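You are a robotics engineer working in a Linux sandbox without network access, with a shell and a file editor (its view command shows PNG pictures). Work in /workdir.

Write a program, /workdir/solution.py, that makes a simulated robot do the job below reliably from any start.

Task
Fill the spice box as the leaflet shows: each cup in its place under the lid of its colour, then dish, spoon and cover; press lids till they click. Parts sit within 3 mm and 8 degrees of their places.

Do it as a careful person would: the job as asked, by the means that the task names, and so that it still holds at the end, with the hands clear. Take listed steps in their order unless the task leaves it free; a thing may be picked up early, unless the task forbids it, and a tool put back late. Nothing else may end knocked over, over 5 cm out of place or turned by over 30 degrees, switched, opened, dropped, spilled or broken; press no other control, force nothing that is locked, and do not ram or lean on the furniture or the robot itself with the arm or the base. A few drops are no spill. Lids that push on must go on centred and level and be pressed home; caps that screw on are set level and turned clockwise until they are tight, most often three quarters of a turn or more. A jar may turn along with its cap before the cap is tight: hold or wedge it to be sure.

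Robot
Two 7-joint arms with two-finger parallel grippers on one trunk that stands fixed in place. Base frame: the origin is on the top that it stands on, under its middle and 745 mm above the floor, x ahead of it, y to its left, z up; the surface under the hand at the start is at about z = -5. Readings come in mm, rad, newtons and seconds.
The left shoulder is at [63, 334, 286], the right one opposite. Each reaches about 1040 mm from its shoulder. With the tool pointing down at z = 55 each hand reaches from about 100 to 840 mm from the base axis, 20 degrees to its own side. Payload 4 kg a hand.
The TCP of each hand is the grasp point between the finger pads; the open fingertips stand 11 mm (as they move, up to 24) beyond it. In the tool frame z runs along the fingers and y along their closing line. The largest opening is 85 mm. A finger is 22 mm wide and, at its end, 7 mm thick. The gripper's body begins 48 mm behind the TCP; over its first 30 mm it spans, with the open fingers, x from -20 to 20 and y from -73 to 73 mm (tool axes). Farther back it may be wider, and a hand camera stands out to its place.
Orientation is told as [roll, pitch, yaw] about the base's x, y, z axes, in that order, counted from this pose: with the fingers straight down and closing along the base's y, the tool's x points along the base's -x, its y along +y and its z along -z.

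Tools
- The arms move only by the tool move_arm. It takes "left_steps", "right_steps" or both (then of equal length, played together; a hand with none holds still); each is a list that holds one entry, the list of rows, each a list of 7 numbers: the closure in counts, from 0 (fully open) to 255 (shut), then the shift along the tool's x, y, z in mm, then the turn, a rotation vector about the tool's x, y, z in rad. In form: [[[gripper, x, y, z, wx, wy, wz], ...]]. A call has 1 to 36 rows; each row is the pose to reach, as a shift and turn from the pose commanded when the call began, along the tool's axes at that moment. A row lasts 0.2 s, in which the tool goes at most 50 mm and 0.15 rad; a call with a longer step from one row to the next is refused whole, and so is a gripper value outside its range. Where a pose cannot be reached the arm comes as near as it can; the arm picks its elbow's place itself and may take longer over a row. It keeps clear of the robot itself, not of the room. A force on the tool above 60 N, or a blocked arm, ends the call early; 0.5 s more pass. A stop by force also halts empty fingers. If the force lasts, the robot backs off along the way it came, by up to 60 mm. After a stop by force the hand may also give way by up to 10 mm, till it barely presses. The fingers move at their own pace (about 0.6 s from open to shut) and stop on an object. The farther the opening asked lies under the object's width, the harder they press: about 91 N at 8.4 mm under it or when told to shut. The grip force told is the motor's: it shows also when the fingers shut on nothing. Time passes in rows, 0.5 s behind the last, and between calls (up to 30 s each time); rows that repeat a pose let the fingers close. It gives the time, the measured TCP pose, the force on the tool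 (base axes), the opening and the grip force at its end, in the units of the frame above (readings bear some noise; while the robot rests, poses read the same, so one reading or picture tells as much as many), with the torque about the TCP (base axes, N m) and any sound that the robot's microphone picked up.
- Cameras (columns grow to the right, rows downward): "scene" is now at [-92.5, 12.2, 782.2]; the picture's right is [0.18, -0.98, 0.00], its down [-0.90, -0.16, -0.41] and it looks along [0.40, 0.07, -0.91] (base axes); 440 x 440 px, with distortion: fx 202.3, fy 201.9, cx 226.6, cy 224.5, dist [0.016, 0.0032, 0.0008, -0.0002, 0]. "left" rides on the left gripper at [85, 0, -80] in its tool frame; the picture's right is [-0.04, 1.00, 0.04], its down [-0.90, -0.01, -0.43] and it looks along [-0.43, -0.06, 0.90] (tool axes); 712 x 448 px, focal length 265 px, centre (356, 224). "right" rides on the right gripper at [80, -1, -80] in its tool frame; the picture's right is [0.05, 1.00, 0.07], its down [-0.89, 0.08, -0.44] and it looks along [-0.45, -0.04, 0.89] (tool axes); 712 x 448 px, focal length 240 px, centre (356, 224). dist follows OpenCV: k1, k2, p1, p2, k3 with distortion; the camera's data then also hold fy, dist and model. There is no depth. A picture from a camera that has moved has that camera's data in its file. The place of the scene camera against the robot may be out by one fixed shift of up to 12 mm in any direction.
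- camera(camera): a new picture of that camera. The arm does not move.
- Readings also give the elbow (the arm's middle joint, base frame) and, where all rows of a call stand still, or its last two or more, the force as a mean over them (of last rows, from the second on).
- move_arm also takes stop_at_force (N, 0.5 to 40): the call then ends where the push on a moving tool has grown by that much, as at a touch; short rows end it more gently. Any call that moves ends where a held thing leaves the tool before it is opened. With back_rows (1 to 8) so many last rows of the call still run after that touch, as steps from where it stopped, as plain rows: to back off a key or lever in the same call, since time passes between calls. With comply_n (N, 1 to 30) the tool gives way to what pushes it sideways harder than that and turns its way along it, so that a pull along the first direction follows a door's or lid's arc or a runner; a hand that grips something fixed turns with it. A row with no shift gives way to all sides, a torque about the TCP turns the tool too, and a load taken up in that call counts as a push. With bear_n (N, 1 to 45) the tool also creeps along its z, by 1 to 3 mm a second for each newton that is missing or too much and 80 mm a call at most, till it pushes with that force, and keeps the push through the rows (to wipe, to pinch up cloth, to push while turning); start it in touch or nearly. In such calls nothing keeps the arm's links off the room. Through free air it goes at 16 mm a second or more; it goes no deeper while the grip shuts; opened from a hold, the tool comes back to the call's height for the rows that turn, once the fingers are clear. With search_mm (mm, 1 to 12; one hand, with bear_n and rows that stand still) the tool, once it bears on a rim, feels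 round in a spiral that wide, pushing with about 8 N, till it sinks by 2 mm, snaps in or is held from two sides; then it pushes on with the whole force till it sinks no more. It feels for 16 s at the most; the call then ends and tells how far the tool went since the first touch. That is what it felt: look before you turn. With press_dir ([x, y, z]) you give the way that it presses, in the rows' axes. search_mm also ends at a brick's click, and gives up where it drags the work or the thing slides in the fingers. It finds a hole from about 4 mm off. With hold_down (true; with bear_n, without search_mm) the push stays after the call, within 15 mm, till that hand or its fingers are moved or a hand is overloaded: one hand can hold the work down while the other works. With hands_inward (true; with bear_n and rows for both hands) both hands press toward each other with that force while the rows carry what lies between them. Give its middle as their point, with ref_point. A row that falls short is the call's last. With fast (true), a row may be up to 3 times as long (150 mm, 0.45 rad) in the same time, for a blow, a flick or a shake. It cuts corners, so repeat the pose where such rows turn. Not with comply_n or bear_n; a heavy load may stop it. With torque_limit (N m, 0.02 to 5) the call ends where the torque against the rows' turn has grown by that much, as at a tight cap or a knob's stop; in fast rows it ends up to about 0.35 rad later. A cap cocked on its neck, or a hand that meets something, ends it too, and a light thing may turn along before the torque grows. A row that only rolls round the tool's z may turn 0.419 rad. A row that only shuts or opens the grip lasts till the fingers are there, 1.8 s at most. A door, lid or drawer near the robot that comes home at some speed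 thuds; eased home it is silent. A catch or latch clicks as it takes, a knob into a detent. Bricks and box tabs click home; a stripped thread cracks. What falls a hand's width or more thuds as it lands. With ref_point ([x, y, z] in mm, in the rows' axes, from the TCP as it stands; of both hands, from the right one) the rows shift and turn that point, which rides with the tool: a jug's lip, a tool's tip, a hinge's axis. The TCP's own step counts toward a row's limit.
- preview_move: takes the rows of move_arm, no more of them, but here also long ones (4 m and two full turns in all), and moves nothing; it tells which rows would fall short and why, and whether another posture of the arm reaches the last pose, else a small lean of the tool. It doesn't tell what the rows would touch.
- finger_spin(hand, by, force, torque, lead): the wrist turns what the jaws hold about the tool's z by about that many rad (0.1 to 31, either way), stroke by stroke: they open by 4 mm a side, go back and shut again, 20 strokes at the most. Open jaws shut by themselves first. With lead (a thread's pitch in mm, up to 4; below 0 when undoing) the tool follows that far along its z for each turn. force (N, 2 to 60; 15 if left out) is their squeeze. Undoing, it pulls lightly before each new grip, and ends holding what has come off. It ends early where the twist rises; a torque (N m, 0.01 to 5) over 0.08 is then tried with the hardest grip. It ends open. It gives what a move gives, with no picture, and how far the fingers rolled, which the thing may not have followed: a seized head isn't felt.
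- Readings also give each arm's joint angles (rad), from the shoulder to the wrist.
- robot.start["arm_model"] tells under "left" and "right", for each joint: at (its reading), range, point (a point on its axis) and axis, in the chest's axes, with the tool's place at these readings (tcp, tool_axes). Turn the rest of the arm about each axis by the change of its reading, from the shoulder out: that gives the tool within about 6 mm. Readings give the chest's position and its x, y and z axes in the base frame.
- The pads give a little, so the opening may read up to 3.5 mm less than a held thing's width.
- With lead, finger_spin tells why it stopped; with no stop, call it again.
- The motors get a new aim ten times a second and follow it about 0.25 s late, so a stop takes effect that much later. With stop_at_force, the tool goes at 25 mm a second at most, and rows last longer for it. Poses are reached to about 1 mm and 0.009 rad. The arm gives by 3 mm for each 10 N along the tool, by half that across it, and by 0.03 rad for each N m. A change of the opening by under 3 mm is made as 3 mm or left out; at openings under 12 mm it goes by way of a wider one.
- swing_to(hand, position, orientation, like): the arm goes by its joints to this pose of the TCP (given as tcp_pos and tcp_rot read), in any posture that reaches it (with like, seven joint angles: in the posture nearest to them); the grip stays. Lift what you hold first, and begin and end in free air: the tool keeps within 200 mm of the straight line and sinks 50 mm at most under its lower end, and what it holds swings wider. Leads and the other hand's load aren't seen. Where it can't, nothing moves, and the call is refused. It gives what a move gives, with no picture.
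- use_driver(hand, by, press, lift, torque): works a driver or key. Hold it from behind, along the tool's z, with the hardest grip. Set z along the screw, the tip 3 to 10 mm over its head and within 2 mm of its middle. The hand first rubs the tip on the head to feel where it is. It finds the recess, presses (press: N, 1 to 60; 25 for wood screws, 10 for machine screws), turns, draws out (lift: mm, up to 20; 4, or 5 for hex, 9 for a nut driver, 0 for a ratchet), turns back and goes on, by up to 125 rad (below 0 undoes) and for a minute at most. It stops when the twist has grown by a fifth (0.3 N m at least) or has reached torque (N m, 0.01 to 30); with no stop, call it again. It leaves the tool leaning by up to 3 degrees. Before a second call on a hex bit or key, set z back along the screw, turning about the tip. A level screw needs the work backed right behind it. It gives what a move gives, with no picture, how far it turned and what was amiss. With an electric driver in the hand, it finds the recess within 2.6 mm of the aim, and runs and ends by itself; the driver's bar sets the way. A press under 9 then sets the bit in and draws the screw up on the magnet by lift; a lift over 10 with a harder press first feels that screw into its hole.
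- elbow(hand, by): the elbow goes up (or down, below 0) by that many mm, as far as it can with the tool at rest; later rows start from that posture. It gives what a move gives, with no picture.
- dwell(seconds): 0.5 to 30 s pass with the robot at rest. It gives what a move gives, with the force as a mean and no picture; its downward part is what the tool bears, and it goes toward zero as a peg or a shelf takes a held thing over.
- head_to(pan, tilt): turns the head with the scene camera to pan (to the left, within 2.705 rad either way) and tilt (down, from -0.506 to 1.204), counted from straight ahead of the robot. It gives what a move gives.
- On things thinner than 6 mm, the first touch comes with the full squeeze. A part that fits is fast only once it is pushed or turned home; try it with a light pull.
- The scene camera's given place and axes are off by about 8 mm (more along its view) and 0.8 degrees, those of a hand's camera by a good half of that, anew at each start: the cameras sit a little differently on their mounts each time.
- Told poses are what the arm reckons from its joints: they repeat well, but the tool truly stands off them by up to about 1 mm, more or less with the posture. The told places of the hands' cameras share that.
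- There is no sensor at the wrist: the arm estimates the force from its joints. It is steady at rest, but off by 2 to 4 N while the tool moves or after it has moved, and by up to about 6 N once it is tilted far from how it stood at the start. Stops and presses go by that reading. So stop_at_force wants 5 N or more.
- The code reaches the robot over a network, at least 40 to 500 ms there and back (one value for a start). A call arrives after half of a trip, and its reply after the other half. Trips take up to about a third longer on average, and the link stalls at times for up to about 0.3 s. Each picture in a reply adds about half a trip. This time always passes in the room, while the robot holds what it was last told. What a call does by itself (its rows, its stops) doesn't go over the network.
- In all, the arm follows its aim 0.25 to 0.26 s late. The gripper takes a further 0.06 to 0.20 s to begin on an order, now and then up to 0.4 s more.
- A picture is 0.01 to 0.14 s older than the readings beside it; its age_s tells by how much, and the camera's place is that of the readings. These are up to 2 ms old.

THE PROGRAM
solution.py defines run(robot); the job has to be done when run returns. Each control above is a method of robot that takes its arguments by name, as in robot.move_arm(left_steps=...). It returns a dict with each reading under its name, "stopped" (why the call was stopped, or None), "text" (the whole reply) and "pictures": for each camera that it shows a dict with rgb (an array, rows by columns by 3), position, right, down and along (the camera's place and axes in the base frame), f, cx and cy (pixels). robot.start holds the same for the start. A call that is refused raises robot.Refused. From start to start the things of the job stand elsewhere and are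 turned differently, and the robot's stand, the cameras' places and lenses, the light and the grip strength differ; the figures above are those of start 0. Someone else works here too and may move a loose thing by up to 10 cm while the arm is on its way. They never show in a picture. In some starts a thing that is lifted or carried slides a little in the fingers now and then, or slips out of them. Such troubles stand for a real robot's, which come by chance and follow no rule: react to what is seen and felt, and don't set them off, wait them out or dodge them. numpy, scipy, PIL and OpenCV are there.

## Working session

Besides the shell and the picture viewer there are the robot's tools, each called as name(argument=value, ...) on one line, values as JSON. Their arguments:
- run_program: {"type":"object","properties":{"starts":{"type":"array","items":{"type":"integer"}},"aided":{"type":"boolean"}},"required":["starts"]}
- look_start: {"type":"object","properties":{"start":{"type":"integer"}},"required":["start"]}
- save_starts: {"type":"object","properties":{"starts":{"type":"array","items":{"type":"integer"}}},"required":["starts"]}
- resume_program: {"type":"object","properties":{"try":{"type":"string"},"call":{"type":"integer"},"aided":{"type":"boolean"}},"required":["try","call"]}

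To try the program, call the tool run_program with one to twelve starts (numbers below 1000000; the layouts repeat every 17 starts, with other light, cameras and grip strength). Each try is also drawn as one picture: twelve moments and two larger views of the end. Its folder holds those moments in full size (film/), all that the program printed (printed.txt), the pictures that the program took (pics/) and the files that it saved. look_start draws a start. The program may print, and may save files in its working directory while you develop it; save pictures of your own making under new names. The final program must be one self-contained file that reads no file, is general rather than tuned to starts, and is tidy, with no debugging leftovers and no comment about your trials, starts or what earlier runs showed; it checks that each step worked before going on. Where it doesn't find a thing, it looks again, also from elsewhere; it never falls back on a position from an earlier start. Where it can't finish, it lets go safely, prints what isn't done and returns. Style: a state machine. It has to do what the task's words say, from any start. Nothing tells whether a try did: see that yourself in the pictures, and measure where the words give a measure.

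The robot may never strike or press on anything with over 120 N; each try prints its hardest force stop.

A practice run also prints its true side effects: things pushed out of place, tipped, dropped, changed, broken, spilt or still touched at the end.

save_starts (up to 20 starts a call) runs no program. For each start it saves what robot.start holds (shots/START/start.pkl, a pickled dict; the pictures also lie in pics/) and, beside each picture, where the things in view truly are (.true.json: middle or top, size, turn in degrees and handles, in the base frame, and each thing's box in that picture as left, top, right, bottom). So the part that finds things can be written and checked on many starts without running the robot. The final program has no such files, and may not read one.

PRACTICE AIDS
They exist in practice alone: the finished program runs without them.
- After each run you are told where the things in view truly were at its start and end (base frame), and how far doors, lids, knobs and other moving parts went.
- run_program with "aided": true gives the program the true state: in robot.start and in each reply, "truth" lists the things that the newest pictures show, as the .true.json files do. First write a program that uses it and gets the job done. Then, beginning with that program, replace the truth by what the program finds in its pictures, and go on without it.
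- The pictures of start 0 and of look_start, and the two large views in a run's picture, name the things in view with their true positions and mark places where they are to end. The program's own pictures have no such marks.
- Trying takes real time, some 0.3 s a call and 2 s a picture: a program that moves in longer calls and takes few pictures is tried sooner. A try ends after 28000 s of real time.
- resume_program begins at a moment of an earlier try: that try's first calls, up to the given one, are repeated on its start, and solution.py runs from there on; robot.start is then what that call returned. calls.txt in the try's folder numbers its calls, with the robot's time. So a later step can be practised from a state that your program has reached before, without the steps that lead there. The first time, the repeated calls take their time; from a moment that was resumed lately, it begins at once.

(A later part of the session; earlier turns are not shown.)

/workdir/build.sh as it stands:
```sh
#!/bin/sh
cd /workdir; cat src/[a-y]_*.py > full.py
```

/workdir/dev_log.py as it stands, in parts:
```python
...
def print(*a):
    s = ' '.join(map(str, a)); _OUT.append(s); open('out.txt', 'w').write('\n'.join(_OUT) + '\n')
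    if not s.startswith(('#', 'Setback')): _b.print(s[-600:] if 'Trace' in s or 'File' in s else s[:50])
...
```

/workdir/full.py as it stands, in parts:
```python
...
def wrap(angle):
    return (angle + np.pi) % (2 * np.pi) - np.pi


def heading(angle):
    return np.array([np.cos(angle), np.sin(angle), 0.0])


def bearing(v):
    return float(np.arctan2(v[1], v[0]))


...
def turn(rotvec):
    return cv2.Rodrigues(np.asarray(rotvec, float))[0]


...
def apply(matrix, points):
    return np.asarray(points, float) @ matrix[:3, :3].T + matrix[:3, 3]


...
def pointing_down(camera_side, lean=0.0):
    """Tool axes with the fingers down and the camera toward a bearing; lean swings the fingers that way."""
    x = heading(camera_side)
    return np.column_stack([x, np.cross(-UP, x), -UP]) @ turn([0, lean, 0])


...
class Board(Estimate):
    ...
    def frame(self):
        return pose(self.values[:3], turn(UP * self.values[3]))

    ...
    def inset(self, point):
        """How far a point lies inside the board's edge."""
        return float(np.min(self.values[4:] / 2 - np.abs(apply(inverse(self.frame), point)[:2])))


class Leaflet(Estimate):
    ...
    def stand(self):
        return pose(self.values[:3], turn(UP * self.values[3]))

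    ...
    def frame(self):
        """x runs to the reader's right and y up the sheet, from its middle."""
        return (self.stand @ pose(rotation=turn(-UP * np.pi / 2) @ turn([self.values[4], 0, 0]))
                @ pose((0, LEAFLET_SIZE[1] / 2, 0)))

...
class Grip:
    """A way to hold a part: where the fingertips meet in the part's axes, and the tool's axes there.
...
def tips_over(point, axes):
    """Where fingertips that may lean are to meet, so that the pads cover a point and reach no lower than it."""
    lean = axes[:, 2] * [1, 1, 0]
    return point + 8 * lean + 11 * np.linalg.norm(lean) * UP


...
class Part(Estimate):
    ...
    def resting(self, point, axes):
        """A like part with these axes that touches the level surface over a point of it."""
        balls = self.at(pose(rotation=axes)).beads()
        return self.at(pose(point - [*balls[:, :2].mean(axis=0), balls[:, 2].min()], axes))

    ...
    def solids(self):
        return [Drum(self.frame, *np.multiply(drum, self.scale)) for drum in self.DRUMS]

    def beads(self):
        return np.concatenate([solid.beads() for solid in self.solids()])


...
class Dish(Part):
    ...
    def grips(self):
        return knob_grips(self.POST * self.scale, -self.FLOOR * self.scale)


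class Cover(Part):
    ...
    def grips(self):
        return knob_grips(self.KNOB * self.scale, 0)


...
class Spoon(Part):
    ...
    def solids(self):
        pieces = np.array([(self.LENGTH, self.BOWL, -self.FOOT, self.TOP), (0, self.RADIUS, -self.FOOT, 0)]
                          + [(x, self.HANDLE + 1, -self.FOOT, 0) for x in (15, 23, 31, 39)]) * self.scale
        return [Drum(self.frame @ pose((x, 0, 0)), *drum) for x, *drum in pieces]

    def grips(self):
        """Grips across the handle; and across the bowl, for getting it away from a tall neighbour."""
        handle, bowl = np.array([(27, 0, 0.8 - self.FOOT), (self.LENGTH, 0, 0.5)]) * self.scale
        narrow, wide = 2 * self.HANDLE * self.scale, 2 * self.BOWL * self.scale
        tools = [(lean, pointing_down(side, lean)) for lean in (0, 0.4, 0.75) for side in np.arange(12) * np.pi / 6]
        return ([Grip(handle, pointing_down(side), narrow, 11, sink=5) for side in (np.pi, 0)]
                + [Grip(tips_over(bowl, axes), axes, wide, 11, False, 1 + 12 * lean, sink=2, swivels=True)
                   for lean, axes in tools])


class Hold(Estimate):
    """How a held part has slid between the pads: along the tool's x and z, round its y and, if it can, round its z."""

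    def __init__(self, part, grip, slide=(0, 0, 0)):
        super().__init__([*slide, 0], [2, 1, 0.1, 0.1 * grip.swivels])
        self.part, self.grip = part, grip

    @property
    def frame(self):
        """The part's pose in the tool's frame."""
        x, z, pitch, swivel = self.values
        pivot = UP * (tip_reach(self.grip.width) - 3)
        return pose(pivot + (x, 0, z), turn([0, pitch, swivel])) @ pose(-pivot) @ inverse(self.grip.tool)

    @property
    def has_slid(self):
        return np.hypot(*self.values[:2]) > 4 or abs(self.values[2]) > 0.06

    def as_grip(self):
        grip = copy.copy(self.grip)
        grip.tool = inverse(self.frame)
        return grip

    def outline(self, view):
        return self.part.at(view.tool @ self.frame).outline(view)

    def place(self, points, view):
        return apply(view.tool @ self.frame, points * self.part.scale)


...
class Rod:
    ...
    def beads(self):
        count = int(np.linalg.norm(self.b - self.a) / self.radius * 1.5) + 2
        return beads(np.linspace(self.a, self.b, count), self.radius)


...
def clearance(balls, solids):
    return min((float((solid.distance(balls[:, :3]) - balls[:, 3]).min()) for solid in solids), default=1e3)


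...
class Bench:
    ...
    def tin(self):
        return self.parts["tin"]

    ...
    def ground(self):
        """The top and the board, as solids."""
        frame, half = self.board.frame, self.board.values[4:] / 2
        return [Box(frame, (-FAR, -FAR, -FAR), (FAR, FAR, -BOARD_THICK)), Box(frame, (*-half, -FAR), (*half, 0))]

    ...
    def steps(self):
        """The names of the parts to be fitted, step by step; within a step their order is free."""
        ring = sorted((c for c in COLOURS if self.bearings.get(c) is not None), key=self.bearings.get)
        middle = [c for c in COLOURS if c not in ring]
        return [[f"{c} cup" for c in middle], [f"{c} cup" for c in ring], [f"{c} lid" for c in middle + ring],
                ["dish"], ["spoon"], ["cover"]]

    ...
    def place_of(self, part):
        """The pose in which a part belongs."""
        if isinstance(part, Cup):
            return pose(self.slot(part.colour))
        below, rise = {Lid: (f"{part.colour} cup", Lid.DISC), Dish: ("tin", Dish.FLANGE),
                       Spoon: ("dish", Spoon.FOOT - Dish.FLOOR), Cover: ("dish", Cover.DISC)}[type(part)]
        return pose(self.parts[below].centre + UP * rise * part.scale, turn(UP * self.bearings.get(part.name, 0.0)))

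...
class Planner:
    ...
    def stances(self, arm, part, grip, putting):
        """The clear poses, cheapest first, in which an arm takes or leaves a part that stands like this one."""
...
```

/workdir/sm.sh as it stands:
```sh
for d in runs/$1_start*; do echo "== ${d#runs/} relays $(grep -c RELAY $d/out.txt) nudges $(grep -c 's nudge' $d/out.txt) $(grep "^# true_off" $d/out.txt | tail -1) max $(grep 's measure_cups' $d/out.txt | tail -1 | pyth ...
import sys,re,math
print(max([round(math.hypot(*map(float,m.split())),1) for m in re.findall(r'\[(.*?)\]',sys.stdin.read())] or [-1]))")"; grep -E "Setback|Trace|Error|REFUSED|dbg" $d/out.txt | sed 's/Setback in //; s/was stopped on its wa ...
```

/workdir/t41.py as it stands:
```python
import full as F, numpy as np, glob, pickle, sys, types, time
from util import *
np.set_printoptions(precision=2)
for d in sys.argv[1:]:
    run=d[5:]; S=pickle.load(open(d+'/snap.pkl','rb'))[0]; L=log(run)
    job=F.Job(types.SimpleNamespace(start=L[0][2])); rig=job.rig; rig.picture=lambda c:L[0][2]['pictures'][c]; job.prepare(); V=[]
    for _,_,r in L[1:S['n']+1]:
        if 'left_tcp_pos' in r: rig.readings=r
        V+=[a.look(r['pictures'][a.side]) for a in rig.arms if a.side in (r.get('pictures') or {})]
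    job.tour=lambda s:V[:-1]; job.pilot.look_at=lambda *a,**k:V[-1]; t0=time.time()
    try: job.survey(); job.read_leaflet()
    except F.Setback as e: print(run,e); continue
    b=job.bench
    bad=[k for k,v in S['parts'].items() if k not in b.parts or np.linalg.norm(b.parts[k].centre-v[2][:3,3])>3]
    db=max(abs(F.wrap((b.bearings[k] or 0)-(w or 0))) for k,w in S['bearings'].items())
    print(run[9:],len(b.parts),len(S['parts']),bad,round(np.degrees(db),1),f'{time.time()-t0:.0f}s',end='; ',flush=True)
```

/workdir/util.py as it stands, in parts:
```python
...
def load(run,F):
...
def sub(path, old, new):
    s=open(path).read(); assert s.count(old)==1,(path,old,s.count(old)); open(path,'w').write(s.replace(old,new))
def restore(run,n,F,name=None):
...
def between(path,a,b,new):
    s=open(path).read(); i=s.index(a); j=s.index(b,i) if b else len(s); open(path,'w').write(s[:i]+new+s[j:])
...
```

```bash
cd /workdir && cat > t49.py <<'E'
import full as F, numpy as np, sys, collections, time
from util import *
np.set_printoptions(precision=2)
rng=np.random.default_rng(int(sys.argv[1])); res=collections.defaultdict(list)
for run in sys.argv[2:]:
    job,b,view,L=restore(run,60,F,'choose'); P=job.planner
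    for k in sum(b.steps()[:2],[]): b.parts[k].frame=b.place_of(b.parts[k]); b.fitted.append(k)
    for K,tilt in ((F.Lid,0),(F.Lid,2.55),(F.Lid,np.pi),(F.Cup,0),(F.Cup,np.pi/2),(F.Cup,np.pi),(F.Spoon,0)):
        name=K(b.size,colour=None if K is F.Spoon else 'red').name; old=b.parts.pop(name); fit0=list(b.fitted); b.fitted=[f for f in fit0 if f!=name]
        for where in ('leaflet','tin'):
            n=0
            while n<5:
                axes=F.turn(F.UP*rng.uniform(0,6.3))@F.turn([0,tilt,0]); S=b.solids(bounded=False); walls=S[2:]
                if where=='leaflet': pt=F.apply(b.leaflet.stand,(-70,rng.uniform(-200,200),0)); d=b.leaflet.stand[:3,0]; tol=-4.5
                else: d=F.heading(rng.uniform(0,6.3)); pt=b.tin.centre-d*135; tol=-0.5
                mk=lambda q: old.resting(np.array([q[0],q[1],b.board.values[2]-8*(b.board.inset(q)<(-8 if tilt in(2.55,np.pi/2) else -25))]),axes)
                if F.clearance(mk(pt).beads(),walls)<tol: continue
                while F.clearance(mk(pt+d).beads(),walls[:1])>-4.5 and F.clearance(mk(pt+d).beads(),walls[1:])>-0.5: pt=pt+d
                p=b.parts[name]=mk(pt); n+=1
                ok=any(P.stances(a,p,g,False) for g in p.grips() for a in P.arms)
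                res[K.__name__,round(tilt,1),where].append(ok); b.parts.pop(name)
        b.parts[name]=old; b.fitted=fit0
for k,v in res.items(): print(k,sum(v),'/',len(v))
E
(python3 t49.py 1 035_start50001 035_start50004 035_start50007 035_start50011 > tmp/o1.txt &  python3 t49.py 2 035_start50002 035_start50005 035_start50008 035_start50012 > tmp/o2.txt; wait); paste tmp/o1.txt <(awk '{print $(NF-2),$(NF-1),$NF}' tmp/o2.txt)
```

```text
('Lid', 0, 'leaflet') 14 / 20	18 / 20
('Lid', 0, 'tin') 20 / 20	20 / 20
('Lid', 2.5, 'leaflet') 18 / 20	19 / 20
('Lid', 2.5, 'tin') 19 / 20	20 / 20
('Lid', 3.1, 'leaflet') 18 / 20	12 / 20
('Lid', 3.1, 'tin') 20 / 20	20 / 20
('Cup', 0, 'leaflet') 20 / 20	19 / 20
('Cup', 0, 'tin') 20 / 20	20 / 20
('Cup', 1.6, 'leaflet') 18 / 20	15 / 20
('Cup', 1.6, 'tin') 19 / 20	20 / 20
('Cup', 3.1, 'leaflet') 19 / 20	20 / 20
('Cup', 3.1, 'tin') 19 / 20	20 / 20
('Spoon', 0, 'leaflet') 13 / 20	7 / 20
('Spoon', 0, 'tin') 13 / 20	14 / 20
```

```bash
cd /workdir && python3 - <<'E'
from util import *
between('src/d_shapes.py','''        """Grips across the handle; and across the bowl''','class Hold(','''        """Grips across the handle; and, for getting it away from a tall neighbour, slanted ones and across the bowl."""
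        handle, bowl = np.array([(27, 0, 0.8 - self.FOOT), (self.LENGTH, 0, 0.5)]) * self.scale
        narrow, wide = 2 * self.HANDLE * self.scale, 2 * self.BOWL * self.scale
        along = [(abs(lean), pointing_down(side, lean)) for lean in (0, 0.4, -0.4, 0.75, -0.75) for side in (np.pi, 0)]
        around = [(lean, pointing_down(side, lean)) for lean in (0, 0.4, 0.75) for side in np.arange(12) * np.pi / 6]
        return ([Grip(tips_over(handle, axes), axes, narrow, 11, not lean, 16 * lean, sink=5) for lean, axes in along]
                + [Grip(tips_over(bowl, axes), axes, wide, 11, False, 1 + 12 * lean, sink=2, swivels=True)
                   for lean, axes in around])


''')
sub('t49.py',"(F.Spoon,0)):","(F.Spoon,0))[int(__import__('os').environ.get('FROM',0)):]:")
sub('t49.py',"res[K.__name__","""ok or print(run,name,where,p.centre,'yaw',round(np.degrees(F.bearing(p.frame[:3,0])-F.bearing(d))%360),'ground',round(F.clearance(p.beads(),b.ground())),[k for k,o in b.parts.items() if k not in b.fitted+[name] and F.clearance(p.beads(),o.solids())<40]); res[K.__name__""")
E
sh build.sh; awk 'length>120' full.py; export FROM=6; (python3 t49.py 1 035_start50001 035_start50004 035_start50007 035_start50011 > tmp/o1.txt &  python3 t49.py 2 035_start50002 035_start50005 035_start50008 035_start50012 > tmp/o2.txt; wait); cat tmp/o1.txt tmp/o2.txt
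```

```text
035_start50001 spoon leaflet [422.12 -49.47   1.61] yaw 297 ground -1 ['tin']
035_start50001 spoon leaflet [443.84  55.75   1.61] yaw 118 ground -1 ['dish']
035_start50001 spoon leaflet [443.25 -80.     1.61] yaw 108 ground -1 ['tin']
035_start50001 spoon tin [259.95 -89.04   1.61] yaw 68 ground -1 ['tin']
035_start50004 spoon leaflet [422.3  -53.24   8.9 ] yaw 316 ground -1 ['tin']
035_start50004 spoon leaflet [432.3  150.84   8.9 ] yaw 290 ground -1 ['dish']
035_start50004 spoon leaflet [420.19 -75.52   8.9 ] yaw 323 ground -1 ['tin']
035_start50004 spoon tin [302.26   0.31   8.9 ] yaw 271 ground -1 ['tin', 'dish']
035_start50004 spoon tin [265.93 -86.12   8.9 ] yaw 277 ground -1 ['tin']
035_start50007 spoon leaflet [445.58 -20.37   6.58] yaw 35 ground -1 ['tin']
035_start50007 spoon leaflet [488.14  14.68   6.58] yaw 134 ground -1 ['tin', 'dish']
035_start50007 spoon leaflet [448.63  18.94   6.58] yaw 310 ground -1 ['tin']
035_start50011 spoon leaflet [ 417.1  -100.53    8.39] yaw 104 ground -1 ['dish']
035_start50011 spoon leaflet [ 406.25 -281.21    8.39] yaw 65 ground -1 ['tin']
035_start50011 spoon tin [ 257.07 -309.42    8.39] yaw 76 ground -1 ['tin', 'white lid']
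('Spoon', 0, 'leaflet') 9 / 20
('Spoon', 0, 'tin') 16 / 20
035_start50002 spoon leaflet [449.59 -20.78   4.88] yaw 93 ground -1 ['tin', 'dish']
035_start50002 spoon leaflet [414.02  24.74   4.88] yaw 343 ground -1 ['tin', 'dish']
035_start50002 spoon leaflet [445.16  87.63   4.88] yaw 108 ground -1 ['dish']
035_start50005 spoon leaflet [437.57  88.16   5.61] yaw 346 ground -1 ['tin']
035_start50005 spoon leaflet [495.79  40.54   5.61] yaw 213 ground -1 ['tin', 'cover']
035_start50005 spoon tin [485.63 172.87   5.61] yaw 283 ground -1 ['tin', 'dish']
035_start50005 spoon tin [315.92  90.43   5.61] yaw 267 ground -1 ['tin']
035_start50008 spoon leaflet [425.06 135.13   6.08] yaw 330 ground -1 ['tin']
035_start50008 spoon leaflet [433.66 222.01   6.08] yaw 45 ground -1 ['dish']
035_start50008 spoon tin [315.5    3.23   6.08] yaw 288 ground -1 ['tin', 'cover']
035_start50012 spoon tin [ 303.98 -241.43   10.22] yaw 91 ground -1 ['tin']
035_start50012 spoon tin [ 296.36 -325.28   10.22] yaw 337 ground -1 ['tin', 'cover', 'yellow lid', 'blue lid']
('Spoon', 0, 'leaflet') 13 / 20
('Spoon', 0, 'tin') 15 / 20
```

```bash
cd /workdir && (python3 t41.py runs/035_start5000[1-5] > tmp/o1.txt & python3 t41.py runs/035_start5000[6-9] runs/035_start50010 > tmp/o2.txt; wait); cat tmp/o1.txt tmp/o2.txt; cat full.py dev_log.py > solution.py
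```

```text
50001 18 18 [] 0.0 23s; 50002 18 18 [] 0.0 21s; 50003 18 18 [] 0.0 23s; 50004 18 18 [] 0.0 22s; 50005 18 18 [] 0.0 22s; 50006 18 18 [] 0.1 24s; 50007 18 18 [] 0.0 24s; 50008 18 18 [] 0.0 22s; 50009 18 18 [] 0.0 22s; 50010 18 18 [] 0.0 22s; 
```

run_program(starts=[80002,80003,80004,80005,80006,80018,80011,80012,80013,80015,80008,80016])

```text
start 80002: the program ran to its end; ended at 798 s after 446 calls; force stops 0; side effects: none; picture: runs/039_start80002/film.png
truly, at the start (base frame, mm): spice tin middle [398.0, 21.0, 35.0], turned -91.0 degrees; yellow turmeric cup middle [165.0, 290.0, 11.0], turned -86.0 degrees; red chilli cup middle [426.0, 461.0, 17.0], turned 118.0 degrees; green coriander cup middle [117.0, 193.0, 11.0], turned -115.0 degrees; white ginger cup middle [498.0, 371.0, 18.0], turned -107.0 degrees; blue mustard cup middle [255.0, 152.0, 18.0], turned -2.0 degrees; orange cumin cup middle [368.0, 372.0, 18.0], turned -27.0 degrees; black pepper cup middle [253.0, 405.0, 18.0], turned 49.0 degrees; inner dish middle [423.0, 242.0, 11.0], turned -28.0 degrees; brass spice spoon middle [266.0, 64.0, 8.0], turned -93.0 degrees; yellow cup lid middle [311.0, -324.0, 12.0], turned 177.0 degrees; red cup lid middle [554.0, -286.0, 4.0], turned 50.0 degrees; green cup lid middle [175.0, -98.0, 9.0], turned 85.0 degrees; white cup lid middle [100.0, -203.0, 4.0], turned 148.0 degrees; blue cup lid middle [199.0, -292.0, 12.0], turned -107.0 degrees; orange cup lid middle [379.0, -283.0, 12.0], turned -77.0 degrees
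truly, at the end (base frame, mm): spice tin middle [398.0, 20.0, 35.0], turned -91.0 degrees; spice tin cover middle [398.0, 20.0, 74.0], turned -56.0 degrees; red tray middle [199.0, -692.0, 5.0], turned -102.0 degrees; yellow towel middle [-19.0, -607.0, 16.0], its own corners [[-6.0, -718.0, -4.0], [48.0, -667.0, 9.0], [-64.0, -477.0, -4.0], [4.0, -684.0, 38.0]], 18% lying open
The spice box is filled and closed.

start 80003: the program ran to its end; ended at 984 s after 513 calls; force stops 0; side effects: none; picture: runs/039_start80003/film.png
truly, at the start (base frame, mm): spice tin middle [367.0, 121.0, 45.0], turned 98.0 degrees; yellow turmeric cup middle [264.0, 229.0, 26.0], turned 17.0 degrees; red chilli cup middle [436.0, 538.0, 23.0], turned 80.0 degrees; green coriander cup middle [170.0, 340.0, 18.0], turned -148.0 degrees; white ginger cup middle [240.0, 292.0, 26.0], turned 173.0 degrees; blue mustard cup middle [343.0, 462.0, 26.0], turned 60.0 degrees; black pepper cup middle [525.0, 493.0, 24.0], turned -54.0 degrees; inner dish middle [398.0, 327.0, 16.0], turned 101.0 degrees; brass spice spoon middle [227.0, 131.0, 13.0], turned -96.0 degrees; yellow cup lid middle [236.0, -28.0, 18.0], turned 14.0 degrees; red cup lid middle [503.0, -234.0, 17.0], turned -124.0 degrees; green cup lid middle [401.0, -231.0, 18.0], turned -114.0 degrees; white cup lid middle [203.0, -194.0, 18.0], turned -175.0 degrees; blue cup lid middle [319.0, -283.0, 15.0], turned 82.0 degrees; orange cup lid middle [143.0, -3.0, 11.0], turned -54.0 degrees; black cup lid middle [120.0, -126.0, 11.0], turned -117.0 degrees
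truly, at the end (base frame, mm): spice tin middle [367.0, 122.0, 45.0], turned 98.0 degrees; inner dish middle [367.0, 122.0, 75.0], turned 72.0 degrees; brass spice spoon middle [341.0, 107.0, 76.0], turned -151.0 degrees; spice tin cover middle [367.0, 122.0, 89.0], turned 127.0 degrees; red tray middle [241.0, -579.0, 10.0], turned -86.0 degrees; yellow towel middle [26.0, -540.0, 20.0], its own corners [[47.0, -650.0, 1.0], [97.0, -595.0, 14.0], [-27.0, -414.0, 1.0], [54.0, -615.0, 43.0]], 18% lying open
The spice box is filled and closed.

start 80004: the program ran to its end; ended at 964 s after 547 calls; force stops 0; side effects: none; picture: runs/039_start80004/film.png
truly, at the start (base frame, mm): spice tin middle [351.0, -11.0, 37.0], turned -89.0 degrees; yellow turmeric cup middle [11.0, 182.0, 11.0], turned -143.0 degrees; red chilli cup middle [351.0, 394.0, 19.0], turned -18.0 degrees; green coriander cup middle [254.0, 256.0, 19.0], turned -119.0 degrees; white ginger cup middle [217.0, 71.0, 19.0], turned 43.0 degrees; blue mustard cup middle [305.0, 316.0, 19.0], turned -179.0 degrees; orange cumin cup middle [475.0, 337.0, 19.0], turned 13.0 degrees; black pepper cup middle [255.0, 137.0, 19.0], turned -144.0 degrees; inner dish middle [394.0, 172.0, 11.0], turned 79.0 degrees; brass spice spoon middle [221.0, -4.0, 7.0], turned 80.0 degrees; yellow cup lid middle [200.0, -247.0, 12.0], turned -177.0 degrees; red cup lid middle [553.0, -325.0, 4.0], turned -138.0 degrees; green cup lid middle [224.0, -370.0, 12.0], turned 86.0 degrees; white cup lid middle [333.0, -354.0, 12.0], turned 128.0 degrees; blue cup lid middle [242.0, -103.0, 12.0], turned 42.0 degrees; orange cup lid middle [114.0, -139.0, 4.0], turned 152.0 degrees
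truly, at the end (base frame, mm): spice tin middle [353.0, -11.0, 37.0], turned -89.0 degrees; spice tin cover middle [353.0, -11.0, 79.0], turned 47.0 degrees; red tray middle [191.0, -678.0, 4.0], turned -84.0 degrees
The spice box is filled and closed.

start 80005: the program ran to its end; ended at 980 s after 467 calls; force stops 0; side effects: none; picture: runs/039_start80005/film.png
truly, at the start (base frame, mm): spice tin middle [406.0, -255.0, 42.0], turned -66.0 degrees; yellow turmeric cup middle [180.0, 12.0, 23.0], turned -49.0 degrees; red chilli cup middle [383.0, 145.0, 23.0], turned -144.0 degrees; green coriander cup middle [139.0, -190.0, 16.0], turned 101.0 degrees; white ginger cup middle [287.0, 29.0, 23.0], turned 37.0 degrees; blue mustard cup middle [190.0, 109.0, 23.0], turned 70.0 degrees; orange cumin cup middle [242.0, -198.0, 23.0], turned 116.0 degrees; black pepper cup middle [470.0, 77.0, 23.0], turned -69.0 degrees; inner dish middle [388.0, -60.0, 14.0], turned -48.0 degrees; brass spice spoon middle [258.0, -304.0, 10.0], turned 89.0 degrees; yellow cup lid middle [270.0, -401.0, 16.0], turned -29.0 degrees; red cup lid middle [519.0, -695.0, 15.0], turned 57.0 degrees; blue cup lid middle [382.0, -623.0, 16.0], turned 67.0 degrees; orange cup lid middle [448.0, -636.0, 16.0], turned 11.0 degrees; black cup lid middle [147.0, -665.0, 8.0], turned 5.0 degrees; spice tin cover middle [408.0, -479.0, 21.0], turned -88.0 degrees
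truly, at the end (base frame, mm): spice tin middle [406.0, -255.0, 42.0], turned -66.0 degrees; inner dish middle [406.0, -255.0, 73.0], turned -70.0 degrees; brass spice spoon middle [382.0, -273.0, 74.0], turned -143.0 degrees; spice tin cover middle [406.0, -255.0, 87.0], turned -45.0 degrees
The spice box is filled and closed.

start 80006: the program ran to its end; ended at 895 s after 491 calls; force stops 0; side effects: none; picture: runs/039_start80006/film.png
truly, at the start (base frame, mm): spice tin middle [370.0, -83.0, 31.0], turned -86.0 degrees; yellow turmeric cup middle [132.0, 107.0, 6.0], turned 123.0 degrees; red chilli cup middle [365.0, 334.0, 11.0], turned -106.0 degrees; green coriander cup middle [230.0, 182.0, 14.0], turned -67.0 degrees; white ginger cup middle [275.0, 328.0, 11.0], turned -165.0 degrees; blue mustard cup middle [133.0, -251.0, 6.0], turned 170.0 degrees; orange cumin cup middle [141.0, 189.0, 9.0], turned -77.0 degrees; black pepper cup middle [449.0, 333.0, 12.0], turned -44.0 degrees; inner dish middle [363.0, 87.0, 6.0], turned 50.0 degrees; brass spice spoon middle [238.0, -63.0, 3.0], turned -62.0 degrees; yellow cup lid middle [328.0, -504.0, 4.0], turned -172.0 degrees; red cup lid middle [500.0, -515.0, 0.0], turned 163.0 degrees; green cup lid middle [242.0, -168.0, 7.0], turned -160.0 degrees; white cup lid middle [235.0, -265.0, 7.0], turned 56.0 degrees; blue cup lid middle [217.0, -465.0, 7.0], turned 80.0 degrees; orange cup lid middle [381.0, -401.0, 7.0], turned 81.0 degrees
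truly, at the end (base frame, mm): spice tin middle [371.0, -85.0, 31.0], turned -86.0 degrees; yellow turmeric cup middle [370.0, -85.0, 18.0], turned 80.0 degrees; red chilli cup middle [402.0, -122.0, 18.0], turned -172.0 degrees; white ginger cup middle [385.0, -38.0, 18.0], turned -165.0 degrees; blue mustard cup middle [338.0, -48.0, 18.0], turned 126.0 degrees; orange cumin cup middle [322.0, -95.0, 18.0], turned -104.0 degrees; black pepper cup middle [354.0, -132.0, 18.0], turned -63.0 degrees; inner dish middle [371.0, -84.0, 58.0], turned 38.0 degrees; brass spice spoon middle [348.0, -99.0, 59.0], turned -148.0 degrees; yellow cup lid middle [370.0, -85.0, 39.0], turned -53.0 degrees; red cup lid middle [402.0, -122.0, 39.0], turned -74.0 degrees; green cup lid middle [418.0, -75.0, 39.0], turned -176.0 degrees; white cup lid middle [385.0, -38.0, 39.0], turned 67.0 degrees; blue cup lid middle [338.0, -48.0, 39.0], turned 99.0 degrees; orange cup lid middle [322.0, -95.0, 39.0], turned 126.0 degrees; black cup lid middle [354.0, -132.0, 39.0], turned -123.0 degrees
The spice box is filled and closed.

start 80018: the program ran to its end; ended at 854 s after 441 calls; force stops 0; side effects: none; picture: runs/039_start80018/film.png
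truly, at the start (base frame, mm): spice tin middle [462.0, 220.0, 37.0], turned -44.0 degrees; yellow turmeric cup middle [330.0, 529.0, 10.0], turned 114.0 degrees; red chilli cup middle [619.0, 521.0, 18.0], turned 160.0 degrees; green coriander cup middle [700.0, 531.0, 18.0], turned -41.0 degrees; white ginger cup middle [488.0, 513.0, 18.0], turned -78.0 degrees; blue mustard cup middle [398.0, 403.0, 18.0], turned -39.0 degrees; orange cumin cup middle [441.0, 676.0, 10.0], turned 137.0 degrees; black pepper cup middle [801.0, 422.0, 15.0], turned 145.0 degrees; inner dish middle [577.0, 383.0, 9.0], turned 85.0 degrees; brass spice spoon middle [346.0, 339.0, 6.0], turned 33.0 degrees; yellow cup lid middle [236.0, 227.0, 11.0], turned 129.0 degrees; red cup lid middle [424.0, -95.0, 3.0], turned -70.0 degrees; green cup lid middle [103.0, 75.0, 11.0], turned 83.0 degrees; white cup lid middle [283.0, 278.0, 11.0], turned 71.0 degrees; blue cup lid middle [114.0, -42.0, 3.0], turned 151.0 degrees; orange cup lid middle [165.0, 50.0, 11.0], turned -45.0 degrees
truly, at the end (base frame, mm): spice tin middle [464.0, 220.0, 37.0], turned -43.0 degrees; spice tin cover middle [464.0, 220.0, 81.0], turned -137.0 degrees
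The spice box is filled and closed.

start 80011: the program ran to its end; ended at 970 s after 467 calls; force stops 0; side effects: none; picture: runs/039_start80011/film.png
truly, at the start (base frame, mm): spice tin middle [380.0, -48.0, 32.0], turned -107.0 degrees; yellow turmeric cup middle [275.0, 264.0, 15.0], turned -166.0 degrees; red chilli cup middle [484.0, 367.0, 12.0], turned -35.0 degrees; green coriander cup middle [189.0, 230.0, 12.0], turned 6.0 degrees; white ginger cup middle [368.0, 384.0, 12.0], turned -30.0 degrees; blue mustard cup middle [280.0, 342.0, 15.0], turned -125.0 degrees; orange cumin cup middle [378.0, 286.0, 15.0], turned 40.0 degrees; black pepper cup middle [243.0, 63.0, 15.0], turned -19.0 degrees; inner dish middle [406.0, 152.0, 7.0], turned -171.0 degrees; brass spice spoon middle [238.0, 6.0, 4.0], turned 159.0 degrees; yellow cup lid middle [269.0, -468.0, 1.0], turned 108.0 degrees; red cup lid middle [229.0, -104.0, 8.0], turned -92.0 degrees; green cup lid middle [360.0, -368.0, 8.0], turned -92.0 degrees; white cup lid middle [150.0, -400.0, 8.0], turned 119.0 degrees; blue cup lid middle [421.0, -399.0, 8.0], turned 15.0 degrees; orange cup lid middle [205.0, -197.0, 8.0], turned -64.0 degrees
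truly, at the end (base frame, mm): spice tin middle [383.0, -47.0, 32.0], turned -107.0 degrees; yellow turmeric cup middle [383.0, -46.0, 19.0], turned 176.0 degrees; green coriander cup middle [433.0, -43.0, 19.0], turned 108.0 degrees; white ginger cup middle [406.0, -1.0, 19.0], turned -61.0 degrees; blue mustard cup middle [356.0, -5.0, 19.0], turned 110.0 degrees; orange cumin cup middle [334.0, -49.0, 19.0], turned -7.0 degrees; black pepper cup middle [360.0, -91.0, 19.0], turned -34.0 degrees; inner dish middle [383.0, -46.0, 60.0], turned 174.0 degrees; brass spice spoon middle [359.0, -58.0, 60.0], turned -155.0 degrees; yellow cup lid middle [383.0, -46.0, 40.0], turned -170.0 degrees; red cup lid middle [410.0, -88.0, 40.0], turned -28.0 degrees; green cup lid middle [433.0, -43.0, 40.0], turned 81.0 degrees; white cup lid middle [406.0, -1.0, 40.0], turned 116.0 degrees; blue cup lid middle [356.0, -5.0, 40.0], turned 1.0 degrees; orange cup lid middle [334.0, -49.0, 40.0], turned -27.0 degrees; black cup lid middle [360.0, -91.0, 40.0], turned -6.0 degrees
The spice box is filled and closed.

start 80012: the program ran to its end; ended at 886 s after 499 calls; force stops 0; side effects: none; picture: runs/039_start80012/film.png
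truly, at the start (base frame, mm): spice tin middle [388.0, -10.0, 40.0], turned -99.0 degrees; yellow turmeric cup middle [190.0, 353.0, 21.0], turned -154.0 degrees; red chilli cup middle [257.0, 143.0, 21.0], turned -157.0 degrees; green coriander cup middle [61.0, 86.0, 13.0], turned -3.0 degrees; white ginger cup middle [369.0, 408.0, 13.0], turned 37.0 degrees; blue mustard cup middle [219.0, 55.0, 21.0], turned -168.0 degrees; orange cumin cup middle [364.0, 312.0, 21.0], turned -47.0 degrees; black pepper cup middle [467.0, 353.0, 21.0], turned 35.0 degrees; inner dish middle [397.0, 173.0, 12.0], turned -2.0 degrees; brass spice spoon middle [261.0, -41.0, 8.0], turned -77.0 degrees; yellow cup lid middle [335.0, -387.0, 13.0], turned 32.0 degrees; red cup lid middle [603.0, -362.0, 5.0], turned -55.0 degrees; green cup lid middle [237.0, -120.0, 13.0], turned 51.0 degrees; white cup lid middle [106.0, -217.0, 5.0], turned 31.0 degrees; blue cup lid middle [424.0, -432.0, 12.0], turned -135.0 degrees; orange cup lid middle [272.0, -187.0, 13.0], turned -154.0 degrees
truly, at the end (base frame, mm): spice tin middle [390.0, -11.0, 40.0], turned -99.0 degrees; yellow turmeric cup middle [390.0, -11.0, 25.0], turned 174.0 degrees; green coriander cup middle [443.0, 4.0, 25.0], turned 164.0 degrees; white ginger cup middle [403.0, 42.0, 25.0], turned -69.0 degrees; blue mustard cup middle [351.0, 28.0, 25.0], turned -159.0 degrees; orange cumin cup middle [337.0, -25.0, 25.0], turned -41.0 degrees; black pepper cup middle [377.0, -62.0, 25.0], turned 66.0 degrees; inner dish middle [390.0, -11.0, 70.0], turned -16.0 degrees; brass spice spoon middle [367.0, -29.0, 70.0], turned -143.0 degrees; yellow cup lid middle [390.0, -11.0, 48.0], turned 84.0 degrees; red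 cup lid middle [430.0, -50.0, 48.0], turned 44.0 degrees; green cup lid middle [443.0, 4.0, 48.0], turned 37.0 degrees; white cup lid middle [403.0, 42.0, 48.0], turned -51.0 degrees; blue cup lid middle [351.0, 28.0, 48.0], turned -63.0 degrees; orange cup lid middle [337.0, -25.0, 48.0], turned -103.0 degrees; black cup lid middle [377.0, -62.0, 48.0], turned 100.0 degrees
The spice box is filled and closed.

start 80013: the program ran to its end; ended at 907 s after 474 calls; force stops 0; side effects: none; picture: runs/039_start80013/film.png
truly, at the start (base frame, mm): spice tin middle [394.0, 73.0, 35.0], turned -74.0 degrees; yellow turmeric cup middle [330.0, 432.0, 18.0], turned 101.0 degrees; red chilli cup middle [250.0, 246.0, 18.0], turned -16.0 degrees; green coriander cup middle [137.0, 237.0, 11.0], turned -83.0 degrees; white ginger cup middle [250.0, 150.0, 18.0], turned 25.0 degrees; blue mustard cup middle [475.0, 415.0, 18.0], turned -96.0 degrees; orange cumin cup middle [194.0, 469.0, 15.0], turned 131.0 degrees; black pepper cup middle [504.0, 495.0, 15.0], turned 122.0 degrees; inner dish middle [394.0, 275.0, 11.0], turned -157.0 degrees; brass spice spoon middle [251.0, 67.0, 7.0], turned 83.0 degrees; yellow cup lid middle [228.0, -84.0, 12.0], turned 52.0 degrees; red cup lid middle [523.0, -241.0, 5.0], turned -162.0 degrees; green cup lid middle [279.0, -260.0, 12.0], turned -171.0 degrees; white cup lid middle [104.0, -124.0, 5.0], turned -170.0 degrees; blue cup lid middle [356.0, -356.0, 10.0], turned -37.0 degrees; orange cup lid middle [136.0, -51.0, 5.0], turned 162.0 degrees
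truly, at the end (base frame, mm): spice tin middle [395.0, 73.0, 35.0], turned -74.0 degrees; spice tin cover middle [395.0, 73.0, 74.0], turned 177.0 degrees; red tray middle [288.0, -663.0, 5.0], turned -96.0 degrees; yellow towel middle [-5.0, -590.0, 16.0], its own corners [[13.0, -700.0, -4.0], [65.0, -647.0, 10.0], [-55.0, -462.0, -4.0], [21.0, -666.0, 38.0]], 18% lying open
The spice box is filled and closed.

start 80015: the program ran to its end; ended at 759 s after 412 calls; force stops 0; side effects: none; picture: runs/039_start80015/film.png
truly, at the start (base frame, mm): spice tin middle [392.0, -47.0, 38.0], turned -89.0 degrees; yellow turmeric cup middle [202.0, 382.0, 11.0], turned -21.0 degrees; red chilli cup middle [320.0, 380.0, 15.0], turned -124.0 degrees; green coriander cup middle [185.0, 147.0, 16.0], turned 140.0 degrees; white ginger cup middle [333.0, 307.0, 19.0], turned -76.0 degrees; blue mustard cup middle [237.0, 35.0, 19.0], turned -178.0 degrees; orange cumin cup middle [183.0, 261.0, 16.0], turned 98.0 degrees; black pepper cup middle [475.0, 373.0, 18.0], turned -85.0 degrees; inner dish middle [376.0, 152.0, 10.0], turned -145.0 degrees; brass spice spoon middle [245.0, -46.0, 7.0], turned -104.0 degrees; yellow cup lid middle [380.0, -485.0, 4.0], turned 24.0 degrees; red cup lid middle [593.0, -278.0, 4.0], turned 178.0 degrees; green cup lid middle [143.0, -173.0, 4.0], turned -17.0 degrees; white cup lid middle [226.0, -378.0, 10.0], turned 57.0 degrees; blue cup lid middle [266.0, -178.0, 12.0], turned -13.0 degrees; orange cup lid middle [343.0, -392.0, 12.0], turned 68.0 degrees
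truly, at the end (base frame, mm): spice tin middle [393.0, -47.0, 38.0], turned -89.0 degrees; yellow turmeric cup middle [393.0, -47.0, 23.0], turned -65.0 degrees; red chilli cup middle [428.0, -89.0, 23.0], turned 144.0 degrees; green coriander cup middle [446.0, -38.0, 23.0], turned 132.0 degrees; white ginger cup middle [412.0, 5.0, 23.0], turned -170.0 degrees; blue mustard cup middle [357.0, -4.0, 23.0], turned -176.0 degrees; orange cumin cup middle [339.0, -56.0, 23.0], turned 34.0 degrees; black pepper cup middle [375.0, -98.0, 23.0], turned -118.0 degrees; inner dish middle [394.0, -46.0, 68.0], turned -156.0 degrees; brass spice spoon middle [368.0, -62.0, 69.0], turned -148.0 degrees; yellow cup lid middle [393.0, -47.0, 46.0], turned 95.0 degrees; red cup lid middle [428.0, -89.0, 46.0], turned 159.0 degrees; green cup lid middle [446.0, -38.0, 46.0], turned 23.0 degrees; white cup lid middle [412.0, 5.0, 46.0], turned 24.0 degrees; blue cup lid middle [357.0, -4.0, 46.0], turned 7.0 degrees; orange cup lid middle [339.0, -56.0, 46.0], turned 114.0 degrees
The spice box is filled and closed.

start 80008: the program ran to its end; ended at 968 s after 468 calls; force stops 0; side effects: none; picture: runs/039_start80008/film.png
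truly, at the start (base frame, mm): spice tin middle [366.0, -162.0, 38.0], turned -89.0 degrees; yellow turmeric cup middle [247.0, -35.0, 21.0], turned -106.0 degrees; red chilli cup middle [409.0, 259.0, 21.0], turned -8.0 degrees; green coriander cup middle [53.0, 127.0, 13.0], turned -176.0 degrees; white ginger cup middle [520.0, 203.0, 18.0], turned -156.0 degrees; blue mustard cup middle [241.0, 282.0, 21.0], turned -29.0 degrees; orange cumin cup middle [95.0, 39.0, 13.0], turned 95.0 degrees; black pepper cup middle [480.0, 280.0, 21.0], turned 151.0 degrees; inner dish middle [391.0, 44.0, 13.0], turned 152.0 degrees; brass spice spoon middle [242.0, -102.0, 10.0], turned 140.0 degrees; yellow cup lid middle [264.0, -480.0, 14.0], turned 34.0 degrees; red cup lid middle [420.0, -572.0, 12.0], turned -20.0 degrees; green cup lid middle [105.0, -235.0, 7.0], turned 20.0 degrees; blue cup lid middle [236.0, -191.0, 14.0], turned 179.0 degrees; orange cup lid middle [337.0, -534.0, 14.0], turned 170.0 degrees; spice tin cover middle [343.0, -344.0, 19.0], turned -86.0 degrees
truly, at the end (base frame, mm): spice tin middle [368.0, -163.0, 38.0], turned -89.0 degrees; yellow turmeric cup middle [368.0, -162.0, 25.0], turned -137.0 degrees; green coriander cup middle [417.0, -159.0, 25.0], turned 95.0 degrees; white ginger cup middle [390.0, -117.0, 25.0], turned 87.0 degrees; blue mustard cup middle [340.0, -122.0, 25.0], turned -175.0 degrees; orange cumin cup middle [319.0, -167.0, 25.0], turned -69.0 degrees; black pepper cup middle [347.0, -209.0, 25.0], turned -143.0 degrees; inner dish middle [369.0, -163.0, 66.0], turned 130.0 degrees; brass spice spoon middle [345.0, -175.0, 66.0], turned -153.0 degrees; yellow cup lid middle [368.0, -162.0, 46.0], turned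 100.0 degrees; red cup lid middle [397.0, -203.0, 46.0], turned 176.0 degrees; green cup lid middle [417.0, -159.0, 46.0], turned 13.0 degrees; white cup lid middle [390.0, -117.0, 46.0], turned 135.0 degrees; blue cup lid middle [340.0, -122.0, 46.0], turned 147.0 degrees; orange cup lid middle [319.0, -167.0, 46.0], turned -126.0 degrees; black cup lid middle [347.0, -209.0, 46.0], turned 147.0 degrees
The spice box is filled and closed.

start 80016: the program ran to its end; ended at 815 s after 440 calls; force stops 0; side effects: none; picture: runs/039_start80016/film.png
truly, at the start (base frame, mm): spice tin middle [366.0, -289.0, 40.0], turned -91.0 degrees; yellow turmeric cup middle [88.0, -96.0, 14.0], turned -74.0 degrees; red chilli cup middle [214.0, -38.0, 21.0], turned -107.0 degrees; green coriander cup middle [135.0, 53.0, 19.0], turned -40.0 degrees; white ginger cup middle [344.0, 44.0, 21.0], turned 176.0 degrees; blue mustard cup middle [206.0, -217.0, 21.0], turned -35.0 degrees; orange cumin cup middle [278.0, 101.0, 21.0], turned -84.0 degrees; black pepper cup middle [410.0, 71.0, 21.0], turned 44.0 degrees; inner dish middle [349.0, -95.0, 12.0], turned 49.0 degrees; brass spice spoon middle [206.0, -295.0, 9.0], turned 155.0 degrees; yellow cup lid middle [441.0, -679.0, 14.0], turned 166.0 degrees; red cup lid middle [314.0, -669.0, 14.0], turned -159.0 degrees; white cup lid middle [215.0, -369.0, 14.0], turned 82.0 degrees; orange cup lid middle [368.0, -701.0, 14.0], turned 138.0 degrees; black cup lid middle [37.0, -596.0, 6.0], turned 133.0 degrees; spice tin cover middle [386.0, -500.0, 19.0], turned 11.0 degrees
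truly, at the end (base frame, mm): spice tin middle [367.0, -289.0, 40.0], turned -91.0 degrees; inner dish middle [367.0, -289.0, 69.0], turned 18.0 degrees; brass spice spoon middle [343.0, -306.0, 70.0], turned -145.0 degrees; spice tin cover middle [367.0, -289.0, 83.0], turned 49.0 degrees
The spice box is filled and closed.
```

```bash
cd /workdir && sh sm.sh 039 8; cat > t50.py <<'E'
import full as F, numpy as np, glob, pickle, sys
for d in sorted(glob.glob('runs/03[59]*')):
    S=pickle.load(open(d+'/snap.pkl','rb')); a,z=S[0],S[-1]
    print(d[-5:],'leaflet',round(np.degrees(a['leaflet'][3]),1),'board',round(np.degrees(a['board'][3]),1),'green',round(np.degrees(F.wrap(a['bearings']['green']-a['leaflet'][3])),1),'spoon',round(np.degrees(F.wrap(a['bearings']['spoon']-a['leaflet'][3])),1),'drift',round(np.degrees(z['bearings']['green']-a['bearings']['green']),1))
E
python3 t50.py; grep -n "^def read_ring" -A45 full.py
```

```text
== 039_start80002 relays 2 nudges 1  max 0.9
== 039_start80003 relays 2 nudges 3  max 1.2
      1 approach: the red cup is no longer where it was
== 039_start80004 relays 1 nudges 5  max 1.0
      1 grasp: the fingers shut to 0.0 mm on the red lid
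      1 sight: the green lid has slid in the fingers
      1 carry: the left arm  10 (left hand): the held thing left the tool
== 039_start80005 relays 2 nudges 3  max 0.9
      3 approach: the left arm finds no way to the green lid
== 039_start80006 relays 2 nudges 3  max 1.3
      1 sight: the orange cup has slid in the fingers
== 039_start80008 relays 3 nudges 2  max 1.2
== 039_start80011 relays 2 nudges 3  max 0.8
      1 approach: the white cup lies a little differently
== 039_start80012 relays 2 nudges 4  max 1.3
== 039_start80013 relays 3 nudges 2  max 1.1
      1 approach: the orange cup lies a little differently
== 039_start80015 relays 3 nudges 1  max 1.2
== 039_start80016 relays 1 nudges 2  max 1.2
      1 carry: the right arm  4 (right hand): the held thing left the tool
      1 carry: the right arm  16 (right hand): the held thing left the tool
== 039_start80018 relays 2 nudges 4  max 1.3
50001 leaflet 1.5 board 3.6 green 9.0 spoon -148.7 drift -1.5
50002 leaflet 6.6 board 6.5 green 9.0 spoon -148.9 drift -0.2
50003 leaflet -3.4 board -3.5 green 9.0 spoon -148.8 drift 0.3
50004 leaflet 0.3 board 0.4 green 9.0 spoon -148.4 drift 0.4
50005 leaflet 8.0 board 6.2 green 10.5 spoon -147.9 drift 0.0
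50006 leaflet -7.2 board -6.2 green 10.5 spoon -146.9 drift 0.4
50007 leaflet 3.4 board 4.1 green 9.0 spoon -147.8 drift 0.9
50008 leaflet -2.8 board -2.8 green 9.0 spoon -149.0 drift -0.4
50009 leaflet -5.1 board -3.6 green 9.0 spoon -148.3 drift 0.3
50010 leaflet 0.6 board 3.0 green 10.5 spoon -148.3 drift -0.3
50011 leaflet 2.6 board 3.2 green 10.5 spoon -149.2 drift 0.4
50012 leaflet 2.3 board 3.3 green 10.5 spoon -146.8 drift 0.3
80002 leaflet -5.3 board -5.1 green 9.0 spoon -148.7 drift 0.6
80003 leaflet -2.5 board -1.5 green 10.5 spoon -148.8 drift 0.6
80004 leaflet -4.0 board -4.7 green 10.5 spoon -148.3 drift -1.1
80005 leaflet 5.5 board 7.0 green 9.0 spoon -148.4 drift 0.0
80006 leaflet 1.5 board 3.6 green 10.5 spoon -149.0 drift -0.0
80008 leaflet -3.5 board -3.5 green 9.0 spoon -149.0 drift -0.5
80011 leaflet -7.0 board -6.1 green 10.5 spoon -147.8 drift -0.1
80012 leaflet 3.6 board 4.2 green 10.5 spoon -148.1 drift 1.5
80013 leaflet -2.8 board -2.8 green 10.5 spoon -148.5 drift -0.5
80015 leaflet 0.8 board 3.1 green 9.0 spoon -149.2 drift 0.3
80016 leaflet 2.6 board 3.2 green 10.5 spoon -148.7 drift 0.7
80018 leaflet -43.9 board -42.5 green 9.0 spoon -148.9 drift -0.4
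966:def read_ring(leaflet, view, white):
967-    """From the drawing of the lids, if it is clear: each colour's bearing from the reader's right (None: middle)."""
968-    patch = np.concatenate([circle(radius, 0, 16)[:, :3] for radius in (5, 7)])
969-    inks, best = np.divide(TONES["print"], 100), (0.27, {})
970-    for dx, dy, phase in itertools.product(np.arange(-8, 9), np.arange(-8, 9), np.radians(np.arange(0, 60, 1.5))):
971-        bearings = [None, *(phase + np.arange(6) * np.pi / 3)]
972-        places = np.array([UP * 0, *map(heading, bearings[1:])]) * DRAWN_RING
973-        points = (places[:, None] + patch) * [1, DRAWN_SQUASH, 0] + [DRAWN_LIDS[0] + dx, DRAWN_LIDS[1] + dy, 0]
974-        gaps = tone_gaps(sample(view.smooth, view.project(leaflet.place(points))) / white, inks).mean(axis=1)
975-        slots, colours = linear_sum_assignment(gaps)
976-        if gaps[slots, colours].mean() < best[0]:
977-            best = (gaps[slots, colours].mean(), {COLOURS[c]: bearings[slot] for slot, c in zip(slots, colours)})
978-    return best[1]
979-
980-
981-def read_spoon(leaflet, view, white):
982-    """From the drawing of the spoon, if it is clear: its bearing from the reader's right."""
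983-    sheet = level_grid(pose((*DRAWN_SPOON, 0)), np.arange(-42, 42, 0.5), np.arange(-32, 30, 0.5))
984-    pixels, shown = view.sees(leaflet.place(sheet))
985-    red, green, blue = np.log(sample(view.smooth, pixels) / white + 0.04).transpose(2, 0, 1)
986-    brass = sheet[shown & (green - blue > 0.2) & (red - green < 1.2 * (green - blue))][:, :2] / [1, DRAWN_SQUASH]
987-    if len(brass) < 200:
988-        return {}
989-    axis = np.linalg.eigh(np.cov(brass.T))[1][:, 1]
990-    along = brass @ axis
991-    return {"spoon": bearing(axis * np.sign(np.median(along) - np.percentile(along, [2, 98]).mean()))}
992-
993-
994-# ---------------------------------------------------------------- solids, to keep clear of things
995-
996-class Rod:
997-    def __init__(self, a, b, radius):
998-        self.a, self.b, self.radius = np.asarray(a, float), np.asarray(b, float), radius
999-
1000-    def distance(self, points):
1001-        axis = self.b - self.a
1002-        share = np.clip((points - self.a) @ axis / (axis @ axis), 0, 1)
1003-        return np.linalg.norm(points - self.a - share[..., None] * axis, axis=-1) - self.radius
1004-
1005-    def beads(self):
1006-        count = int(np.linalg.norm(self.b - self.a) / self.radius * 1.5) + 2
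1007-        return beads(np.linspace(self.a, self.b, count), self.radius)
1008-
1009-
1010-class Drum:
1011-    """A cylinder round a frame's z between two heights; with an inner radius, a tube."""
```

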